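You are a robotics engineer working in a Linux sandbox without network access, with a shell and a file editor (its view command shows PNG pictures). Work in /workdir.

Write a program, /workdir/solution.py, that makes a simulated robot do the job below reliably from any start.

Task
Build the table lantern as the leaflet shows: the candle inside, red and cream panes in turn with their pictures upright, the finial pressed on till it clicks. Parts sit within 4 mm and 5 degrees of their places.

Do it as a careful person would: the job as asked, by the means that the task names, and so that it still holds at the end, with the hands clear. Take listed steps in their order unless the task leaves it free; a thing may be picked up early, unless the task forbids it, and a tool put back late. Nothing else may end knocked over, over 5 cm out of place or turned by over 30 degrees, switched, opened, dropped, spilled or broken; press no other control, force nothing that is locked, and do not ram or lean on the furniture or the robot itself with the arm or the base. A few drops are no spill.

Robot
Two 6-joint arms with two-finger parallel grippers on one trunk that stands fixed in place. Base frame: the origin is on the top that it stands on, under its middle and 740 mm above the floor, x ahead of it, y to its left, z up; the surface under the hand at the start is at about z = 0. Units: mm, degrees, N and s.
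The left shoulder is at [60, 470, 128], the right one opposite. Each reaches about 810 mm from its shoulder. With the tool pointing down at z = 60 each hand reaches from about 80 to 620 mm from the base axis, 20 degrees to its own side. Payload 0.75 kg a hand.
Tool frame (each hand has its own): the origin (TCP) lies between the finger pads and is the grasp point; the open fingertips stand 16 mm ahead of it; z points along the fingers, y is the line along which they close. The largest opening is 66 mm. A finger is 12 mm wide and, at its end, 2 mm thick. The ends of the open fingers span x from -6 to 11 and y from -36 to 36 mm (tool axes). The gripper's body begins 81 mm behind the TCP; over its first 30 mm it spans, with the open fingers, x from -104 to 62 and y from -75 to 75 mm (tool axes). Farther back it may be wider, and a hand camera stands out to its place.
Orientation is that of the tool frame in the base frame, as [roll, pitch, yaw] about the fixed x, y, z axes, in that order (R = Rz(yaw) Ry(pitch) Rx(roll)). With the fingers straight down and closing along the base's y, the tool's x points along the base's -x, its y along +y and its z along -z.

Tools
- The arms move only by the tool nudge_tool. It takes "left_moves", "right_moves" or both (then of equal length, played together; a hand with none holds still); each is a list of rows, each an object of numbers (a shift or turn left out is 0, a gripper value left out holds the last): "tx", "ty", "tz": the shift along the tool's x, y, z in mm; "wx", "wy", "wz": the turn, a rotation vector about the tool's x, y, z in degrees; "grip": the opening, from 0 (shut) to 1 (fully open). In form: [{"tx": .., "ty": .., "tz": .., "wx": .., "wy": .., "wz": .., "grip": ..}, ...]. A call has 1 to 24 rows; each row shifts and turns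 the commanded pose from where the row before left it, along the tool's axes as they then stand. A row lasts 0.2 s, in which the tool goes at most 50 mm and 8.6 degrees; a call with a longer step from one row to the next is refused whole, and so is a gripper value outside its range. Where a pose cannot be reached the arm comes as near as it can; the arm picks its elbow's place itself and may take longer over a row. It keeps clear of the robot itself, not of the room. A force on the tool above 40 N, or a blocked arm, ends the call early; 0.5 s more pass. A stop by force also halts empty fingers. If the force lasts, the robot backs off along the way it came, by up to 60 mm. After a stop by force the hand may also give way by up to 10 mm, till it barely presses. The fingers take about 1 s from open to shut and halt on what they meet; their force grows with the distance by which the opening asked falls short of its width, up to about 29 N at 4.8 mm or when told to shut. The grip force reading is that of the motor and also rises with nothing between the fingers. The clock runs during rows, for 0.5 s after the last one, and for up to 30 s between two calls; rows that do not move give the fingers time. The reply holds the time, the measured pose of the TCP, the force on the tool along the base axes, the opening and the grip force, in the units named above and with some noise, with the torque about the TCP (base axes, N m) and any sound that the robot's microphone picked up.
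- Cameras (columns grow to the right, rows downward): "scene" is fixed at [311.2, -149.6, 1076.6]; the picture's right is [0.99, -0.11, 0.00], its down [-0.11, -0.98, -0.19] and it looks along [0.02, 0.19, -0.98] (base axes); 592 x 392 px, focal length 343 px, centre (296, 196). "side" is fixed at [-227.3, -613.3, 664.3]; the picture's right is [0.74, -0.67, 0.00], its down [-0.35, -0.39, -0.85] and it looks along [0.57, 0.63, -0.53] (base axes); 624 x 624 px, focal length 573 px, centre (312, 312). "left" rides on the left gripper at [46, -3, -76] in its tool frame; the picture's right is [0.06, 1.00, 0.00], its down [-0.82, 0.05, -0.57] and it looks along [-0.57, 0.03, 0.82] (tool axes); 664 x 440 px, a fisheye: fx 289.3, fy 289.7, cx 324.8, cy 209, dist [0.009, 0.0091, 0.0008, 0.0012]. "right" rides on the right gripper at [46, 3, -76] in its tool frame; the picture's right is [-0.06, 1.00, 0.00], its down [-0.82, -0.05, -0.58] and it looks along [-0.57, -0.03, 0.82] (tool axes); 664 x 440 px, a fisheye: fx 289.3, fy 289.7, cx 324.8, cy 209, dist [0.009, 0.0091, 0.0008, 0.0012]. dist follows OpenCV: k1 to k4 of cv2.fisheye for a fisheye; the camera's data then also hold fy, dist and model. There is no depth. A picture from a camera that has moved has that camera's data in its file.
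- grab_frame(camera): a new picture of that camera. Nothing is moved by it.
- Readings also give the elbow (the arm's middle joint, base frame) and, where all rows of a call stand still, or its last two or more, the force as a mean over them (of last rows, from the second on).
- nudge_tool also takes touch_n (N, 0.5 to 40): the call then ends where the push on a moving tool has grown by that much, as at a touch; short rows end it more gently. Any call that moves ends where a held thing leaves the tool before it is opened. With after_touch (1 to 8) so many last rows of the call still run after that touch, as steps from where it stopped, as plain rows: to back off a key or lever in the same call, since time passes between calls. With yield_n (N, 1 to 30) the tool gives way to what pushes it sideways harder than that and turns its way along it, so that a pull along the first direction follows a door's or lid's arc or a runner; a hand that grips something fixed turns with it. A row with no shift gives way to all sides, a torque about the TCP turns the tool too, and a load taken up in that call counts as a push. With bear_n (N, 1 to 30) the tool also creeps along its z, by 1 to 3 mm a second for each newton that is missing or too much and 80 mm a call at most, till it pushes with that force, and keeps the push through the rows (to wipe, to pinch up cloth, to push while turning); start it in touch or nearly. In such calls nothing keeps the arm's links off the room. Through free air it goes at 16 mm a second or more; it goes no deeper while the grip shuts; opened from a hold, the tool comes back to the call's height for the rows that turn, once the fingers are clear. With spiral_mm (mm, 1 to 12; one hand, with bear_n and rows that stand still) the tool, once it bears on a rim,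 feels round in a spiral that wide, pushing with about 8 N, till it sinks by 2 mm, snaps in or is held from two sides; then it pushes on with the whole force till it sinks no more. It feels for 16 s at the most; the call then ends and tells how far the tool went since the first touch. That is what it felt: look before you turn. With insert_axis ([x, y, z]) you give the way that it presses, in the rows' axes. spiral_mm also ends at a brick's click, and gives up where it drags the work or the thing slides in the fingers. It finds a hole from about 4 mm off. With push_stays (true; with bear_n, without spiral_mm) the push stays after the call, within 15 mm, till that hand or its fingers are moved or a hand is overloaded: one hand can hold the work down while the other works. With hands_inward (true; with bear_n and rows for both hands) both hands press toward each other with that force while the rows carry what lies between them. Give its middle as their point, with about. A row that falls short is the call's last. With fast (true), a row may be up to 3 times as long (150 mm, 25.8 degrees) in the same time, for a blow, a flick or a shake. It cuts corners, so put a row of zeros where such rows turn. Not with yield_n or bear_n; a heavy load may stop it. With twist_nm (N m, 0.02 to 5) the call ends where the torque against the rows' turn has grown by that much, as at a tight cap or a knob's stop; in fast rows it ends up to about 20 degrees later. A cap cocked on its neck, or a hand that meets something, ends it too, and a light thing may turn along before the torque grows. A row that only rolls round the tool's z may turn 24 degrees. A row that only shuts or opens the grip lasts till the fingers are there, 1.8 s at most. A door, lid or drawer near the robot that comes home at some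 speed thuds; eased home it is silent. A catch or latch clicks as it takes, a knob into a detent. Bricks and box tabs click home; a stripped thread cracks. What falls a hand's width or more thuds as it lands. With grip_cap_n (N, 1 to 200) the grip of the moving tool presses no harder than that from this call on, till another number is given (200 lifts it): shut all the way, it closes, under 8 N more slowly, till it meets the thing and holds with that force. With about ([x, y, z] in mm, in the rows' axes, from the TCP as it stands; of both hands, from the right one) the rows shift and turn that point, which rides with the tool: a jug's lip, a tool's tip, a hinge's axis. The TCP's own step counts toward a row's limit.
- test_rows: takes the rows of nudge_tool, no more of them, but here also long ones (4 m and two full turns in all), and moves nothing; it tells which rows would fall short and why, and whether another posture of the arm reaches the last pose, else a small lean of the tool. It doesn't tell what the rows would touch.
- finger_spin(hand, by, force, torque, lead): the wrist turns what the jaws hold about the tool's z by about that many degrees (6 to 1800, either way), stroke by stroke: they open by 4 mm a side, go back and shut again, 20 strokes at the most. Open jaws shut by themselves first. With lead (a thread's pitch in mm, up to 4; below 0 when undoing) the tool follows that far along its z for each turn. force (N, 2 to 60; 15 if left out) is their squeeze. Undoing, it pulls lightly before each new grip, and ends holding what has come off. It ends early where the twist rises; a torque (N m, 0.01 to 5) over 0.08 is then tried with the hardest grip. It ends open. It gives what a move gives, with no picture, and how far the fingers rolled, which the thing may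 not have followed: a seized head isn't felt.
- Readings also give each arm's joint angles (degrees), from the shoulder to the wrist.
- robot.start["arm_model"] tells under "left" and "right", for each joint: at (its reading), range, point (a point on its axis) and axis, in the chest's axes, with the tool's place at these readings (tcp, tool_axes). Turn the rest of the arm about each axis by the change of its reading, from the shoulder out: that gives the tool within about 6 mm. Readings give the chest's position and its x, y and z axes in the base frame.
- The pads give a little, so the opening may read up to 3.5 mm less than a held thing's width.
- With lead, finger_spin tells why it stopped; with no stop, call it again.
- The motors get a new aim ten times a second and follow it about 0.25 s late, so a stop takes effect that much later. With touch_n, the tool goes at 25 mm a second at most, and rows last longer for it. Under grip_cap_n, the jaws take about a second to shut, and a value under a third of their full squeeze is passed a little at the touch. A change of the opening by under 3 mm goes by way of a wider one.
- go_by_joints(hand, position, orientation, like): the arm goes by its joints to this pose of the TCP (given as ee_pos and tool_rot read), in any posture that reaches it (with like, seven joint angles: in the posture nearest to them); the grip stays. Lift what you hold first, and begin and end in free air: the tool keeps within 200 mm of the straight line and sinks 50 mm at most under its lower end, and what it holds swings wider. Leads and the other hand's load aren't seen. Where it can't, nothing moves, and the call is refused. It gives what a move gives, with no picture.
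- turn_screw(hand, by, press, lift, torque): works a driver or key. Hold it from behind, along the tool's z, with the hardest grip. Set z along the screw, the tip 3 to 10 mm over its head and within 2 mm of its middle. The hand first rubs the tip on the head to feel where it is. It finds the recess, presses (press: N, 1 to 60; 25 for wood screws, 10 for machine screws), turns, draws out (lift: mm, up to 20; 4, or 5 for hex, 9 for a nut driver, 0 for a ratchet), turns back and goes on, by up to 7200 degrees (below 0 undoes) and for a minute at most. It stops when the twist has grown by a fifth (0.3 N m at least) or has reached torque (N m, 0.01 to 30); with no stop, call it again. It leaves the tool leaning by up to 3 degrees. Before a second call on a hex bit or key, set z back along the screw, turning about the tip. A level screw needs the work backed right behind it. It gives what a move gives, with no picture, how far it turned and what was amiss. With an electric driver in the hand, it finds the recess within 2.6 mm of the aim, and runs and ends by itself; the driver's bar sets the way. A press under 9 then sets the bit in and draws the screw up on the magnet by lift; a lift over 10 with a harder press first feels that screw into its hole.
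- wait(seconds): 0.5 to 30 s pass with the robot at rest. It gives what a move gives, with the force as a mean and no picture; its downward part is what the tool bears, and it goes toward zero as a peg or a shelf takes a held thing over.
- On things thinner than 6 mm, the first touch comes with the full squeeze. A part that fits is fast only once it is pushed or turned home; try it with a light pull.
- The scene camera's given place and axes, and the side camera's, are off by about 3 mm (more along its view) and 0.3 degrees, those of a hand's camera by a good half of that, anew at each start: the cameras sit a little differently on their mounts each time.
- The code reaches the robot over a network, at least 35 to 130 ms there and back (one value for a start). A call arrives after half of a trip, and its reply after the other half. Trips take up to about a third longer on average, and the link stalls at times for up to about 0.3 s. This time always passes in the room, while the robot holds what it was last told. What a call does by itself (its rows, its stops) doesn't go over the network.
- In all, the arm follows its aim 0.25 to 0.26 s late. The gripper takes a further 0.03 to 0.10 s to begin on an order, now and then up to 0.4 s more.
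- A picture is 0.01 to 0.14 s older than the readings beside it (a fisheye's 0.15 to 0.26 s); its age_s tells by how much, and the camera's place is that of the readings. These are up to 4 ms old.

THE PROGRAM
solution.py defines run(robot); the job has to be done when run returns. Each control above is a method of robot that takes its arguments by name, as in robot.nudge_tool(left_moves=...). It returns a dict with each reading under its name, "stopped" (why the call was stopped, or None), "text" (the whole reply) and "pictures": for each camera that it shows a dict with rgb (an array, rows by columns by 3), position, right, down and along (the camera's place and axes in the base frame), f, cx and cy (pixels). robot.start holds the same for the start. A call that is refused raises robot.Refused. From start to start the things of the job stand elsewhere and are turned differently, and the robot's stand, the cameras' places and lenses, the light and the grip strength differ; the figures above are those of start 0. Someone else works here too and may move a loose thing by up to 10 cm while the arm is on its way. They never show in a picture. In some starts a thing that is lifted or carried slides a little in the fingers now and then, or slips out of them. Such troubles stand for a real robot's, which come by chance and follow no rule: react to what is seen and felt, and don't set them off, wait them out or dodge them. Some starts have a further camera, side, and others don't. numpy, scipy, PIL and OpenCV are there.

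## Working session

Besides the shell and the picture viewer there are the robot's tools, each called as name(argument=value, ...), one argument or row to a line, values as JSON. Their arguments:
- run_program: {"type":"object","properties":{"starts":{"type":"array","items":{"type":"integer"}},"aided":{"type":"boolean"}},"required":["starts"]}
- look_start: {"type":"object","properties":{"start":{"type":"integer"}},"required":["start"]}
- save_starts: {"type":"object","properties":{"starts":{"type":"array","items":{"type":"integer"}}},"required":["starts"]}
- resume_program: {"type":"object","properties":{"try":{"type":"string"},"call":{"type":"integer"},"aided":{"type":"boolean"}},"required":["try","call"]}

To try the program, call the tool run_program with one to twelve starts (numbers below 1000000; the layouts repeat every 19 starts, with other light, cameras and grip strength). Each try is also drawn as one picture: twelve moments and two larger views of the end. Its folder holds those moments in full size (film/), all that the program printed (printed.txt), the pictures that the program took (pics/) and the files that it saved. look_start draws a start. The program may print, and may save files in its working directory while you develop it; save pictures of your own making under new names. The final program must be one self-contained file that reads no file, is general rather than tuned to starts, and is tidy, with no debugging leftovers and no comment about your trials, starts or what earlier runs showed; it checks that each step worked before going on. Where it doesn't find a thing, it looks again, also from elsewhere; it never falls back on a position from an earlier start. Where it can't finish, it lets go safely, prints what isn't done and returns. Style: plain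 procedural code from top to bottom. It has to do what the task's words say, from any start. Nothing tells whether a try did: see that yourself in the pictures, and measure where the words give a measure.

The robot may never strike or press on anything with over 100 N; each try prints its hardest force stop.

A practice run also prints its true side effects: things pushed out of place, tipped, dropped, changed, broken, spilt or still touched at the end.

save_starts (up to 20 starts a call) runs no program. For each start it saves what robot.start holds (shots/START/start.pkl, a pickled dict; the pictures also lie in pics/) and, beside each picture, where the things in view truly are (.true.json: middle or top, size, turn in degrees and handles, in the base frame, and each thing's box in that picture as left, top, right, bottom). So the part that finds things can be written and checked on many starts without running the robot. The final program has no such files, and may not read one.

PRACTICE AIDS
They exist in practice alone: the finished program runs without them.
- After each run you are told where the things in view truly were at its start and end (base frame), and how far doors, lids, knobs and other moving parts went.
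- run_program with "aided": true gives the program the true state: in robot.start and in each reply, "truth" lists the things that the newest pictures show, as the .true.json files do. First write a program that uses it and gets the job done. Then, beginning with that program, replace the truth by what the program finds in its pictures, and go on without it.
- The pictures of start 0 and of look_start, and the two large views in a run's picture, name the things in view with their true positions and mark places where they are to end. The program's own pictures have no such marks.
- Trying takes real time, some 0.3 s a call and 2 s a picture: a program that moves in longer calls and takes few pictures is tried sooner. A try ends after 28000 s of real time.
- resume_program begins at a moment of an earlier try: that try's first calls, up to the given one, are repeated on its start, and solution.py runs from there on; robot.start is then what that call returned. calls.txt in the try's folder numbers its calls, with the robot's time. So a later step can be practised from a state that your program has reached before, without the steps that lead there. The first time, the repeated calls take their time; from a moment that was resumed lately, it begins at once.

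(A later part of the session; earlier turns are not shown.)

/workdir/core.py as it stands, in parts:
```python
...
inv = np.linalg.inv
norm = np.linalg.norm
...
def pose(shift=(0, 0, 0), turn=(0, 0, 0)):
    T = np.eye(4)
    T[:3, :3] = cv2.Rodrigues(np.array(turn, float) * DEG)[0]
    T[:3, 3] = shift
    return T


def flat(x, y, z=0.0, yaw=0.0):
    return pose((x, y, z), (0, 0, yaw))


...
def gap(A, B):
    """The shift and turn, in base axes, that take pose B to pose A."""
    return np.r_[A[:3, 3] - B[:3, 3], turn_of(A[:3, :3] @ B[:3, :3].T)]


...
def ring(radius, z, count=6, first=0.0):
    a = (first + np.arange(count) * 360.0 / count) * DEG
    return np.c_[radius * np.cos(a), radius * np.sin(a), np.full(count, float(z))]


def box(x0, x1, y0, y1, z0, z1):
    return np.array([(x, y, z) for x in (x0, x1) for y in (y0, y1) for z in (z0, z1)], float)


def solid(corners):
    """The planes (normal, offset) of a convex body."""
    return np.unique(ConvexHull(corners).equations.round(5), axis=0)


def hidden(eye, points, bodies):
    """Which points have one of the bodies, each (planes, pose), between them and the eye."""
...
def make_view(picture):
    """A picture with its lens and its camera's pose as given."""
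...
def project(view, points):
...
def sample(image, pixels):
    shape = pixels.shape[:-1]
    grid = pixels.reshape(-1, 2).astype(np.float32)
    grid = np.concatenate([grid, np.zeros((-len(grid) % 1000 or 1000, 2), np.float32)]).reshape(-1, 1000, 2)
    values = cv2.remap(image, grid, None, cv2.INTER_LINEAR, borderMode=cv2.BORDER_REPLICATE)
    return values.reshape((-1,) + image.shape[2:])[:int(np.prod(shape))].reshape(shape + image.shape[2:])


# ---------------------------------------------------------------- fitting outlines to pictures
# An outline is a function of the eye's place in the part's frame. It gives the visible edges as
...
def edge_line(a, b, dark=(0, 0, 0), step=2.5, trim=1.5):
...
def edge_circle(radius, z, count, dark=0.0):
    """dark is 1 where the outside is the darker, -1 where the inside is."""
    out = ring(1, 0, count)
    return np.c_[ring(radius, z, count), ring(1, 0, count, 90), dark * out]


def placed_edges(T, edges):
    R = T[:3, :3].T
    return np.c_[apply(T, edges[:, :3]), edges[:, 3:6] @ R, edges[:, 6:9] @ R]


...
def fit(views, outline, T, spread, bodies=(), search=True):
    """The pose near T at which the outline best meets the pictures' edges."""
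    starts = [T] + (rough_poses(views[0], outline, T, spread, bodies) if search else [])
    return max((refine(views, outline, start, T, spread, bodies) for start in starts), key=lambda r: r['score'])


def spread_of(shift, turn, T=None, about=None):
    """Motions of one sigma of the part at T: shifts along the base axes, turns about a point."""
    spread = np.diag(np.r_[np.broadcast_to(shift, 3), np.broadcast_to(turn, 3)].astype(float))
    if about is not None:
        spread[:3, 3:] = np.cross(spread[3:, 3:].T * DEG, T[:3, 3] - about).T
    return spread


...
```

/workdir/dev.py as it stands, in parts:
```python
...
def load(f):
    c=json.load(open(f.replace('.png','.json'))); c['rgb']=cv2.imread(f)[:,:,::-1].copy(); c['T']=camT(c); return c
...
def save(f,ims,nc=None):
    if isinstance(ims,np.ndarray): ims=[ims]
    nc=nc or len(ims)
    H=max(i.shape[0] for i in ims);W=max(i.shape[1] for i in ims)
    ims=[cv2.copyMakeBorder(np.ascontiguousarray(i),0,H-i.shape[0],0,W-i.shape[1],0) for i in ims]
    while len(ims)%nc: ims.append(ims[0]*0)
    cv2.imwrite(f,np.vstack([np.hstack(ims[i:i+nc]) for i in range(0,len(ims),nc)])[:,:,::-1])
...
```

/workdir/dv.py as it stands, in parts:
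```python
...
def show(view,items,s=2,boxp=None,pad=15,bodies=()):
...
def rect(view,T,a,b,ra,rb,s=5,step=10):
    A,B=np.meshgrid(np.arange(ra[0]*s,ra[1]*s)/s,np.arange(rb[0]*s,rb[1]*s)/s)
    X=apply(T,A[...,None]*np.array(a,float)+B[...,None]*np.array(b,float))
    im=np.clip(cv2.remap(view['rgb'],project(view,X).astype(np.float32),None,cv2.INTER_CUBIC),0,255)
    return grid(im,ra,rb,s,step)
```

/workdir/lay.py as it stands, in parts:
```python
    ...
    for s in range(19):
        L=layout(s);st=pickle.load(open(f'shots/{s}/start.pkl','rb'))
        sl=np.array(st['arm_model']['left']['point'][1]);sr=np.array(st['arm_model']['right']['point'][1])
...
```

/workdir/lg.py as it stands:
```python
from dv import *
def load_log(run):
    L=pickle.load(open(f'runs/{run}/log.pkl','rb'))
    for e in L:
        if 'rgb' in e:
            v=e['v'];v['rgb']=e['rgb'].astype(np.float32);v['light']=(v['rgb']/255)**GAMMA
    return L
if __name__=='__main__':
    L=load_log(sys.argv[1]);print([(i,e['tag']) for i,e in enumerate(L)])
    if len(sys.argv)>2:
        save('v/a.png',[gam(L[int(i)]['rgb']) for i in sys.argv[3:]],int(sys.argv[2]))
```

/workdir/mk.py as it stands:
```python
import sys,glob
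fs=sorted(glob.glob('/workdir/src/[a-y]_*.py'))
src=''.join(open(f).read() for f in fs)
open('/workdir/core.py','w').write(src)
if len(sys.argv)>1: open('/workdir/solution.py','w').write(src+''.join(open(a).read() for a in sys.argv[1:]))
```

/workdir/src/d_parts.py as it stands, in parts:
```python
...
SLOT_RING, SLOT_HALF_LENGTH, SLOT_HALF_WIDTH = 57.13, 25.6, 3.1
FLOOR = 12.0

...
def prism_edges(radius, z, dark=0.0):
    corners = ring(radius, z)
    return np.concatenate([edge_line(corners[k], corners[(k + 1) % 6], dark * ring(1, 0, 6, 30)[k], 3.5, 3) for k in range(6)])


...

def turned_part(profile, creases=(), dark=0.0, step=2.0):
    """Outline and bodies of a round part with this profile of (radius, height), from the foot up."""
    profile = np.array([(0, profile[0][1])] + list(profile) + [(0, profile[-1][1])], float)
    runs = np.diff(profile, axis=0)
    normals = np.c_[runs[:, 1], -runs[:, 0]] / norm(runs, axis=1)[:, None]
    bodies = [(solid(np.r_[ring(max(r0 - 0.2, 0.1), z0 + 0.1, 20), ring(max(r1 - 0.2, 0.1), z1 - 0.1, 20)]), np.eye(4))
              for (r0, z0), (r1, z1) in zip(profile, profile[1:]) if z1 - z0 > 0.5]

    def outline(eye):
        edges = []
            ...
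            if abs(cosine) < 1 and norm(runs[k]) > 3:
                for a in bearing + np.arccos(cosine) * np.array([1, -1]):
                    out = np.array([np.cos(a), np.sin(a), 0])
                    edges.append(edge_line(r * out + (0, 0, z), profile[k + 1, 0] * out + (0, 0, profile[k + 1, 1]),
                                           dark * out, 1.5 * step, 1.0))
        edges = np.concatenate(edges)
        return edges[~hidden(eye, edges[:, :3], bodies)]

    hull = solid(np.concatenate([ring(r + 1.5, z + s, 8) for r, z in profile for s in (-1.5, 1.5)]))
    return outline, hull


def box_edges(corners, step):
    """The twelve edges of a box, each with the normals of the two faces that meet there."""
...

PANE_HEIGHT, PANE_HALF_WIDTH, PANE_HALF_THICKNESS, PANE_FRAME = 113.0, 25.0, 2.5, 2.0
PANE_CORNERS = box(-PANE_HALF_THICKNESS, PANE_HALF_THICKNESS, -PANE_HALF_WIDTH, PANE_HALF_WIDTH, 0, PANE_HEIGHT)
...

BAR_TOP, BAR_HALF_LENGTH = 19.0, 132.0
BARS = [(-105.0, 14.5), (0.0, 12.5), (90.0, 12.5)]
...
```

View /workdir/v/b.png

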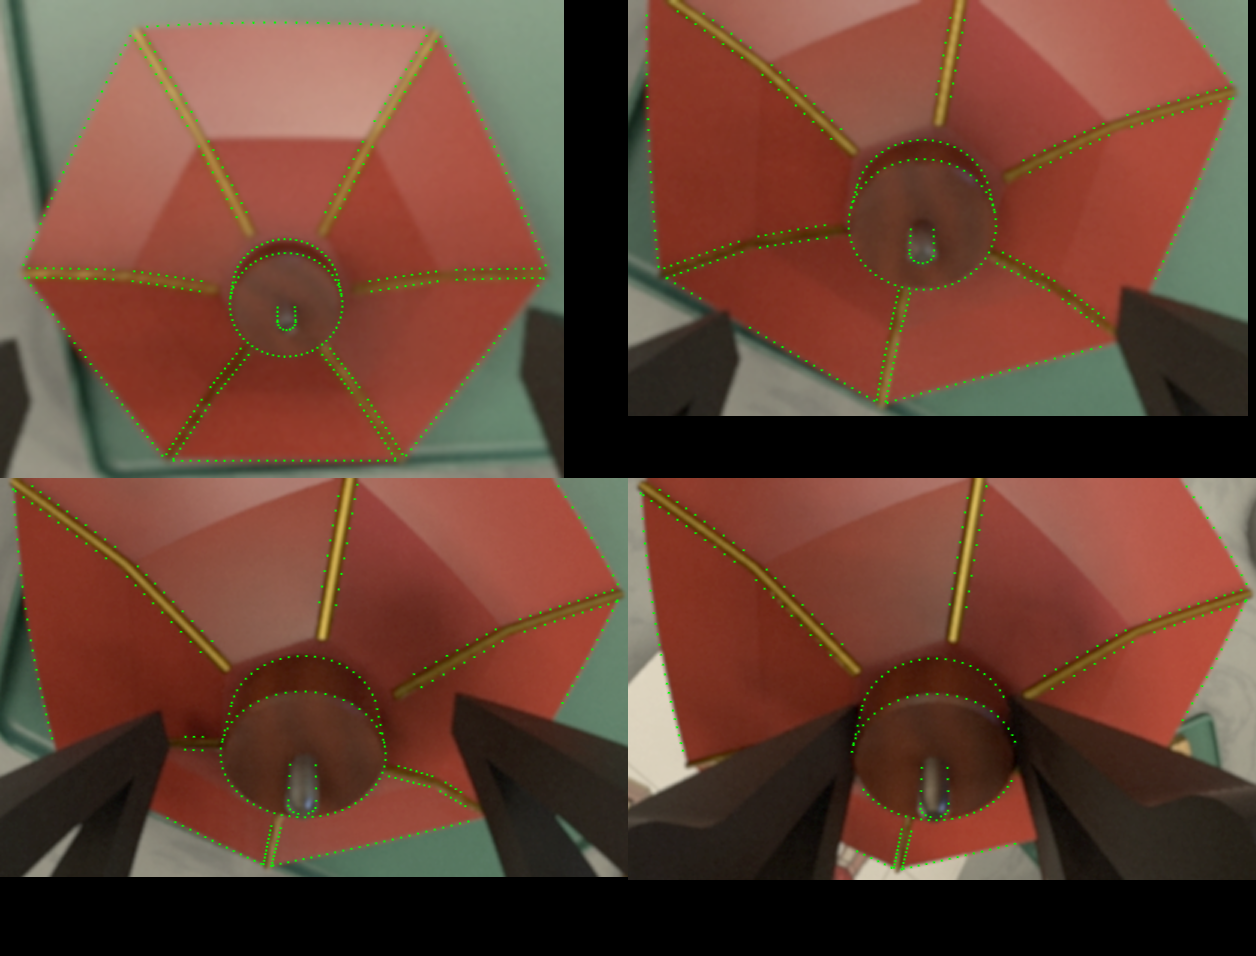

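```bash
cd /workdir; python3 - <<'E'
s=open('src/d_parts.py').read()
a=s.index("PANE_HEIGHT, PANE_HALF_WIDTH");b=s.index("BAR_TOP, BAR_HALF_LENGTH")
s=s[:a]+'''PANE_HEIGHT, PANE_HALF_WIDTH, PANE_HALF_THICKNESS = 113.0, 25.0, 2.5
PICTURE_HALF_WIDTH, PICTURE_FOOT, PICTURE_TOP = 21.2, 15.8, 108.6
PANE_CORNERS = box(-PANE_HALF_THICKNESS, PANE_HALF_THICKNESS, -PANE_HALF_WIDTH, PANE_HALF_WIDTH, 0, PANE_HEIGHT)
PANE_EDGES = box_edges(PANE_CORNERS, 2.0)


def pane_outline(eye):
    edges = [line for line, faces in PANE_EDGES if ((faces @ (eye - line[0, :3])) > 0).sum() == 1]
    x, y = np.sign(eye[0]) * PANE_HALF_THICKNESS, PICTURE_HALF_WIDTH
    if abs(eye[0]) > 0.08 * norm(eye):
        edges += [edge_line((x, s * y, PICTURE_FOOT), (x, s * y, PICTURE_TOP), (0, s, 0), 3.0) for s in (1, -1)]
        edges += [edge_line((x, -y, z), (x, y, z), (0, 0, s), 1.5) for z, s in ((PICTURE_FOOT, -1), (PICTURE_TOP, 1))]
    return np.concatenate(edges)


POST_HEIGHT, PEG = 124.0, 12.0
POST_PROFILE = [(2.6, 0), (4.3, 4), (4.3, PEG), (6.5, PEG), (6.5, POST_HEIGHT - PEG), (4.3, POST_HEIGHT - PEG),
                (4.3, POST_HEIGHT - 4), (2.6, POST_HEIGHT)]
CANDLE_PROFILE = [(19, 0), (19, 56), (17.8, 57.5), (1.5, 57.5), (3.9, 64.6), (0.5, 75)]
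FINIAL_PROFILE = [(12.8, 0), (12.8, 15), (10.5, 15.1), (5, 20), (8.9, 24.5), (8.9, 28), (0.6, 39)]
KNOB_PROFILE = [(17, 44), (17, 58), (2.6, 58), (2.6, 70), (1.5, 71)]
post_outline = turned_outline(POST_PROFILE, dark=-1.0, step=1.2)
candle_outline = turned_outline(CANDLE_PROFILE)
finial_outline = turned_outline(FINIAL_PROFILE, creases=(15, 28), step=1.2)
knob_outline = turned_outline(KNOB_PROFILE, creases=(58,))

EAVE_RADIUS, EAVE_FOOT, EAVE_TOP, KNOB_TOP, PIN_TOP = 96.0, 12.0, 18.0, 58.0, 71.0
RIB_RADIUS, RIB_COURSE = 1.7, [(96, 19.1), (55.3, 27.0), (24, 41.7)]
RIB_LINES = np.concatenate([edge_line(a, b, step=3.5, trim=4) for foot, head in zip(RIB_COURSE, RIB_COURSE[1:])
                            for a, b in zip(ring(*foot), ring(*head))])
EAVE_EDGES = prism_edges(EAVE_RADIUS, EAVE_FOOT), prism_edges(EAVE_RADIUS, EAVE_TOP)
ROOF_COVER = [(solid(corners), np.eye(4)) for corners in (
    np.r_[ring(95, 14), ring(95, 17), ring(55, 25)], np.r_[ring(55, 25), ring(24, 39.5)], np.r_[ring(19, 44, 12), ring(19, 60, 12)])]


def roof_outline(eye):
    low, high = EAVE_EDGES
    outside = ((eye - high[:, :3]) * np.cross(high[:, 3:6], (0, 0, 1))).sum(1) > 0
    side = np.cross(RIB_LINES[:, 3:6], eye - RIB_LINES[:, :3])
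    side /= norm(side, axis=1)[:, None]
    edges = np.concatenate([high[~outside], low[outside]]
                           + [np.c_[RIB_LINES[:, :3] + s * RIB_RADIUS * side, RIB_LINES[:, 3:6], -s * side] for s in (1, -1)])
    return np.r_[edges[~hidden(eye, edges[:, :3], ROOF_COVER)], knob_outline(eye)]


'''+s[b:]
s=s.replace('def turned_part(','def turned_outline(').replace('"""Outline and bodies of a round part','"""The outline of a round part')
s=s.replace('''    hull = solid(np.concatenate([ring(r + 1.5, z + s, 8) for r, z in profile for s in (-1.5, 1.5)]))
    return outline, hull
''','''    return outline
''').replace("FLOOR = 12.0","FLOOR = 10.5")
open('src/d_parts.py','w').write(s)
E
python3 mk.py; cat > t2.py <<'E'
from lg import *
L=load_log('006_start15')
T=L[17]['v']['tool']@inv(L[14]['v']['tool'])@flat(327,-275,5,86)
T=fit([L[17]['v']],roof_outline,T,spread_of(2,1.5))['T']
def under(eye): return np.concatenate([placed_edges(pose(p),edge_circle(5,0,14,-1)) for p in ring(66,0)]+[prism_edges(96,12),prism_edges(78,0)])
v=L[19]['v'];f=fit([v],under,T,spread_of(15,4));print(f['share'],gap(f['T'],T))
save('v/a.png',[rect(v,f['T'],(1,0,0),(0,1,0),(-100,100),(-100,100),4,10),show(v,[(under,f['T'])],4)])
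E
python3 t2.py
```

```text
0.5904761904761905 [-19.98  -5.36 -13.76   3.23   0.96  -3.8 ]
```

View /workdir/v/a.png

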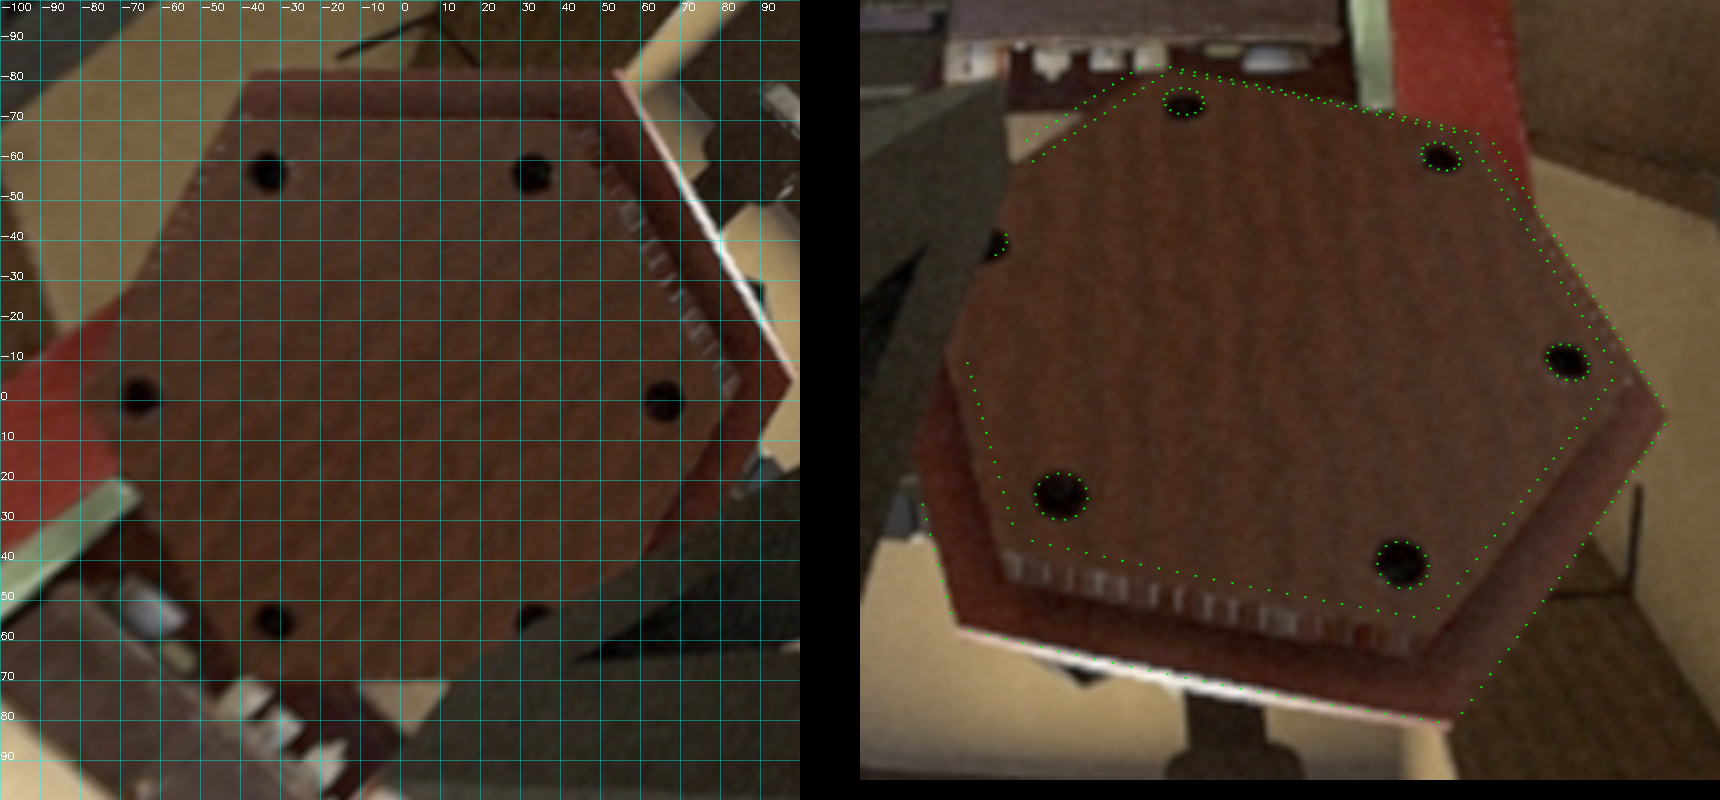

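save_starts(
  starts=[100,101,102,103,104,105,106,107,108,109,110,111,112,113,114,115,116,117,118,119],
)

```text
shots/100: start.pkl, pics/000_scene.true.json, pics/000_right.true.json, pics/000_left.true.json, pics/000_side.true.json
shots/101: start.pkl, pics/000_scene.true.json, pics/000_right.true.json, pics/000_left.true.json, pics/000_side.true.json
shots/102: start.pkl, pics/000_scene.true.json, pics/000_right.true.json, pics/000_left.true.json, pics/000_side.true.json
shots/103: start.pkl, pics/000_scene.true.json, pics/000_right.true.json, pics/000_left.true.json, pics/000_side.true.json
shots/104: start.pkl, pics/000_scene.true.json, pics/000_right.true.json, pics/000_left.true.json, pics/000_side.true.json
shots/105: start.pkl, pics/000_scene.true.json, pics/000_right.true.json, pics/000_left.true.json, pics/000_side.true.json
shots/106: start.pkl, pics/000_scene.true.json, pics/000_right.true.json, pics/000_left.true.json, pics/000_side.true.json
shots/107: start.pkl, pics/000_scene.true.json, pics/000_right.true.json, pics/000_left.true.json, pics/000_side.true.json
shots/108: start.pkl, pics/000_scene.true.json, pics/000_right.true.json, pics/000_left.true.json, pics/000_side.true.json
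shots/109: start.pkl, pics/000_scene.true.json, pics/000_right.true.json, pics/000_left.true.json, pics/000_side.true.json
shots/110: start.pkl, pics/000_scene.true.json, pics/000_right.true.json, pics/000_left.true.json, pics/000_side.true.json
shots/111: start.pkl, pics/000_scene.true.json, pics/000_right.true.json, pics/000_left.true.json, pics/000_side.true.json
shots/112: start.pkl, pics/000_scene.true.json, pics/000_right.true.json, pics/000_left.true.json, pics/000_side.true.json
shots/113: start.pkl, pics/000_scene.true.json, pics/000_right.true.json, pics/000_left.true.json, pics/000_side.true.json
shots/114: start.pkl, pics/000_scene.true.json, pics/000_right.true.json, pics/000_left.true.json, pics/000_side.true.json
shots/115: start.pkl, pics/000_scene.true.json, pics/000_right.true.json, pics/000_left.true.json, pics/000_side.true.json
shots/116: start.pkl, pics/000_scene.true.json, pics/000_right.true.json, pics/000_left.true.json, pics/000_side.true.json
shots/117: start.pkl, pics/000_scene.true.json, pics/000_right.true.json, pics/000_left.true.json, pics/000_side.true.json
shots/118: start.pkl, pics/000_scene.true.json, pics/000_right.true.json, pics/000_left.true.json, pics/000_side.true.json
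shots/119: start.pkl, pics/000_scene.true.json, pics/000_right.true.json, pics/000_left.true.json, pics/000_side.true.json
```

save_starts(
  starts=[120,121,122,123,124,125,126,127,128,129,130,131,132,133,134,135,136,137,138,139],
)

```text
shots/120: start.pkl, pics/000_scene.true.json, pics/000_right.true.json, pics/000_left.true.json, pics/000_side.true.json
shots/121: start.pkl, pics/000_scene.true.json, pics/000_right.true.json, pics/000_left.true.json, pics/000_side.true.json
shots/122: start.pkl, pics/000_scene.true.json, pics/000_right.true.json, pics/000_left.true.json, pics/000_side.true.json
shots/123: start.pkl, pics/000_scene.true.json, pics/000_right.true.json, pics/000_left.true.json, pics/000_side.true.json
shots/124: start.pkl, pics/000_scene.true.json, pics/000_right.true.json, pics/000_left.true.json, pics/000_side.true.json
shots/125: start.pkl, pics/000_scene.true.json, pics/000_right.true.json, pics/000_left.true.json, pics/000_side.true.json
shots/126: start.pkl, pics/000_scene.true.json, pics/000_right.true.json, pics/000_left.true.json, pics/000_side.true.json
shots/127: start.pkl, pics/000_scene.true.json, pics/000_right.true.json, pics/000_left.true.json, pics/000_side.true.json
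shots/128: start.pkl, pics/000_scene.true.json, pics/000_right.true.json, pics/000_left.true.json, pics/000_side.true.json
shots/129: start.pkl, pics/000_scene.true.json, pics/000_right.true.json, pics/000_left.true.json, pics/000_side.true.json
shots/130: start.pkl, pics/000_scene.true.json, pics/000_right.true.json, pics/000_left.true.json, pics/000_side.true.json
shots/131: start.pkl, pics/000_scene.true.json, pics/000_right.true.json, pics/000_left.true.json, pics/000_side.true.json
shots/132: start.pkl, pics/000_scene.true.json, pics/000_right.true.json, pics/000_left.true.json, pics/000_side.true.json
shots/133: start.pkl, pics/000_scene.true.json, pics/000_right.true.json, pics/000_left.true.json, pics/000_side.true.json
shots/134: start.pkl, pics/000_scene.true.json, pics/000_right.true.json, pics/000_left.true.json, pics/000_side.true.json
shots/135: start.pkl, pics/000_scene.true.json, pics/000_right.true.json, pics/000_left.true.json, pics/000_side.true.json
shots/136: start.pkl, pics/000_scene.true.json, pics/000_right.true.json, pics/000_left.true.json, pics/000_side.true.json
shots/137: start.pkl, pics/000_scene.true.json, pics/000_right.true.json, pics/000_left.true.json, pics/000_side.true.json
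shots/138: start.pkl, pics/000_scene.true.json, pics/000_right.true.json, pics/000_left.true.json, pics/000_side.true.json
shots/139: start.pkl, pics/000_scene.true.json, pics/000_right.true.json, pics/000_left.true.json, pics/000_side.true.json
```

```bash
cd /workdir; sed -i 's/96.0, 12.0, 18.0, 58.0/96.0, 14.0, 18.0, 58.0/' src/d_parts.py; python3 mk.py; cat > t2.py <<'E'
from lay import *
ims=[]
for s in range(100,124):
    st=pickle.load(open(f'shots/{s}/start.pkl','rb'));v=make_view(st['pictures']['scene'])
    X,Y=np.meshgrid(np.arange(520,-100,-3.),np.arange(480,-480,-3.),indexing='ij')
    im=sample(v['rgb'],project(v,np.stack([X,Y,X*0+20],-1))).clip(0,255).astype(np.uint8)
    cv2.putText(im,str(s)+(' side' if 'side' in st['pictures'] else ''),(2,12),0,.4,(255,255,0));ims.append(im)
save('v/a.png',ims,4)
E
python3 t2.py
```

```text
(no output)
```

View /workdir/v/a.png

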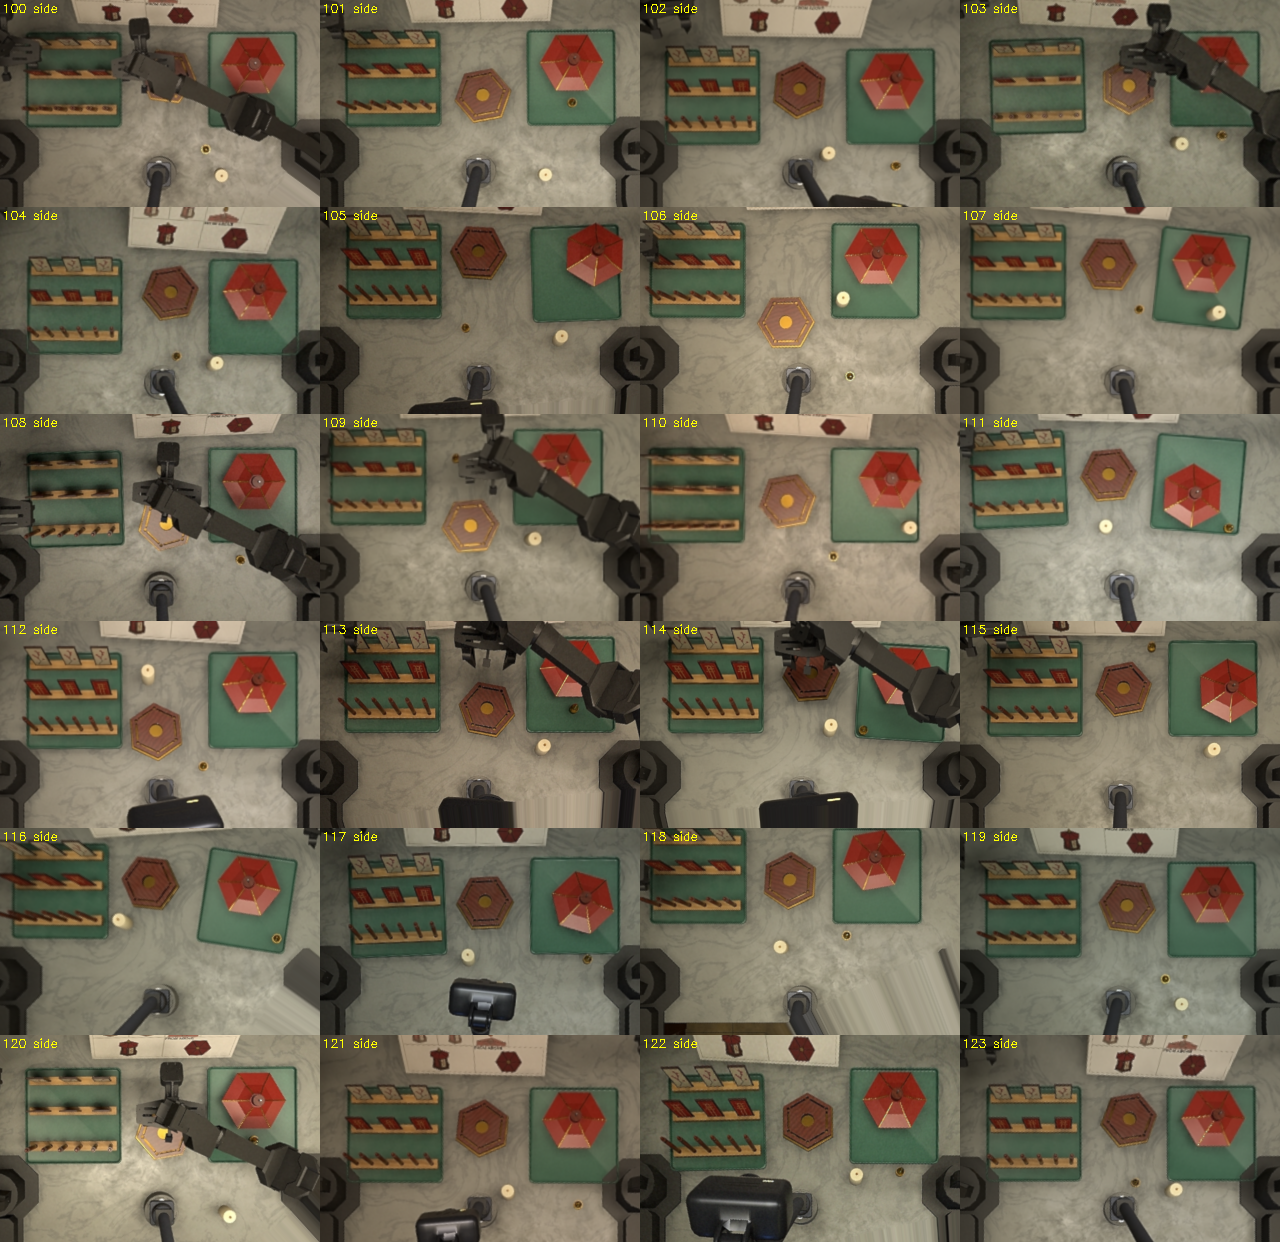

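```bash
cd /workdir; ls; ls src exp; wc -l src/*.py exp/*.py; cat src/a_geom.py src/b_cam.py
```

```text
cal.py
core.py
dev.py
dv.py
exp
lay.py
lg.py
lib0.py
mk.py
mont.py
pics
runs
shots
solution.py
src
start0
t1.py
t2.py
t3.py
tune.py
v
exp:
base.py
e1.py
e2.py
e3.py
e4.py

src:
a_geom.py
b_cam.py
c_fit.py
d_parts.py
e_kin.py
f_arm.py
  104 src/a_geom.py
   68 src/b_cam.py
  174 src/c_fit.py
  166 src/d_parts.py
   72 src/e_kin.py
  194 src/f_arm.py
   33 exp/base.py
   83 exp/e1.py
   88 exp/e2.py
   24 exp/e3.py
   22 exp/e4.py
 1028 total
"""Builds the table lantern: candle, red panes, cream panes, posts, roof, finial.

Poses are 4 x 4 matrices in mm; small motions are 6-vectors of a shift (mm) and a
rotation vector (degrees). A part's own frame has its origin in the middle of its foot.
"""
import cv2
import numpy as np
from scipy import ndimage
from scipy.spatial import ConvexHull
from scipy.spatial.transform import Rotation

inv = np.linalg.inv
norm = np.linalg.norm
DEG = np.pi / 180


# ---------------------------------------------------------------- poses

def pose(shift=(0, 0, 0), turn=(0, 0, 0)):
    T = np.eye(4)
    T[:3, :3] = cv2.Rodrigues(np.array(turn, float) * DEG)[0]
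    T[:3, 3] = shift
    return T


def flat(x, y, z=0.0, yaw=0.0):
    return pose((x, y, z), (0, 0, yaw))


def from_axes(axes, origin):
    u, _, v = np.linalg.svd(np.array(axes, float).T)
    T = pose(origin)
    T[:3, :3] = u @ v
    return T


def turn_of(R):
    return Rotation.from_matrix(R[:3, :3]).as_rotvec(degrees=True)


def motion(T):
    return np.r_[T[:3, 3], turn_of(T)]


def gap(A, B):
    """The shift and turn, in base axes, that take pose B to pose A."""
    return np.r_[A[:3, 3] - B[:3, 3], turn_of(A[:3, :3] @ B[:3, :3].T)]


def moved(T, d):
    """Pose T shifted and turned about its own origin by d, in base axes."""
    out = pose(T[:3, 3] + d[:3], d[3:])
    out[:3, :3] = out[:3, :3] @ T[:3, :3]
    return out


def raised(T, dz):
    return pose((0, 0, dz)) @ T


def apply(T, points):
    return np.asarray(points, float) @ T[:3, :3].T + T[:3, 3]


def yaw_of(T):
    return np.arctan2(T[1, 0], T[0, 0]) / DEG


def lean_of(T):
    return np.arccos(np.clip(T[2, 2], -1, 1)) / DEG


def wrap(angle, period=360.0):
    return (angle + period / 2) % period - period / 2


def ring(radius, z, count=6, first=0.0):
    a = (first + np.arange(count) * 360.0 / count) * DEG
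    return np.c_[radius * np.cos(a), radius * np.sin(a), np.full(count, float(z))]


def box(x0, x1, y0, y1, z0, z1):
    return np.array([(x, y, z) for x in (x0, x1) for y in (y0, y1) for z in (z0, z1)], float)


def solid(corners):
    """The planes (normal, offset) of a convex body."""
    return np.unique(ConvexHull(corners).equations.round(5), axis=0)


def hidden(eye, points, bodies):
    """Which points have one of the bodies, each (planes, pose), between them and the eye."""
    out = np.zeros(len(points), bool)
    for planes, T in bodies:
        planes = planes @ inv(T)
        start = planes[:, :3] @ eye + planes[:, 3]
        rate = (points - eye) @ planes[:, :3].T
        t = -start / np.where(np.abs(rate) < 1e-9, 1e-9, rate)
        enter = np.where(rate < 0, t, 0).max(1)
        leave = np.where(rate >= 0, t, 1).min(1)
        out |= (enter < leave) & (enter < 1)
    return out


# ---------------------------------------------------------------- cameras

GAMMA = 2.2


def make_view(picture):
    """A picture with its lens and its camera's pose as given."""
    light = cv2.GaussianBlur((np.asarray(picture['rgb'], np.float32) / 255) ** GAMMA, (0, 0), 0.6)
    view = dict(T=from_axes([picture['right'], picture['down'], picture['along']], picture['position']),
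                f=np.array([picture['f'], picture.get('fy', picture['f'])], float),
                centre=np.array([picture['cx'], picture['cy']], float),
                fisheye=picture.get('model') == 'fisheye', dist=np.array(picture.get('dist', [0.0] * 4), float),
                light=light, rgb=255 * light ** (1 / GAMMA), blocks=[])
    return view


def bent(view, angle):
    k, a2 = view['dist'], angle * angle
    return 1 + a2 * (k[0] + a2 * (k[1] + a2 * (k[2] + a2 * k[3])))


def project(view, points):
    X = (points - view['T'][:3, 3]) @ view['T'][:3, :3]
    if view['fisheye']:
        r = np.hypot(X[..., 0], X[..., 1]) + 1e-9
        angle = np.arctan2(r, X[..., 2])
        scale = angle * bent(view, angle) / r
    else:
        scale = 1 / np.maximum(X[..., 2], 1e-3)
    return X[..., :2] * scale[..., None] * view['f'] + view['centre']


def rays(view, pixels):
    xy = (np.asarray(pixels, float) - view['centre']) / view['f']
    r = norm(xy, axis=-1) + 1e-9
    angle = r if view['fisheye'] else np.arctan(r)
    if view['fisheye']:
        for _ in range(6):
            angle = r / bent(view, angle)
    d = np.concatenate([xy * (np.sin(angle) / r)[..., None], np.cos(angle)[..., None]], -1)
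    return d @ view['T'][:3, :3].T


def on_level(view, pixels, z):
    d = rays(view, pixels)
    return view['T'][:3, 3] + d * ((z - view['T'][2, 3]) / np.minimum(d[..., 2], -1e-3))[..., None]


def in_picture(view, pixels, margin=4):
    rows, columns = view['rgb'].shape[:2]
    inside = ((pixels > margin) & (pixels < (columns - 1 - margin, rows - 1 - margin))).all(-1)
    if view['fisheye']:
        inside &= norm(pixels - view['centre'], axis=-1) < 0.49 * columns - margin
    return inside


def in_sight(view, points, bodies=()):
    return in_picture(view, project(view, points)) & ~hidden(view['T'][:3, 3], points, view['blocks'] + list(bodies))


def sample(image, pixels):
    shape = pixels.shape[:-1]
    grid = pixels.reshape(-1, 2).astype(np.float32)
    grid = np.concatenate([grid, np.zeros((-len(grid) % 1000 or 1000, 2), np.float32)]).reshape(-1, 1000, 2)
    values = cv2.remap(image, grid, None, cv2.INTER_LINEAR, borderMode=cv2.BORDER_REPLICATE)
    return values.reshape((-1,) + image.shape[2:])[:int(np.prod(shape))].reshape(shape + image.shape[2:])
```

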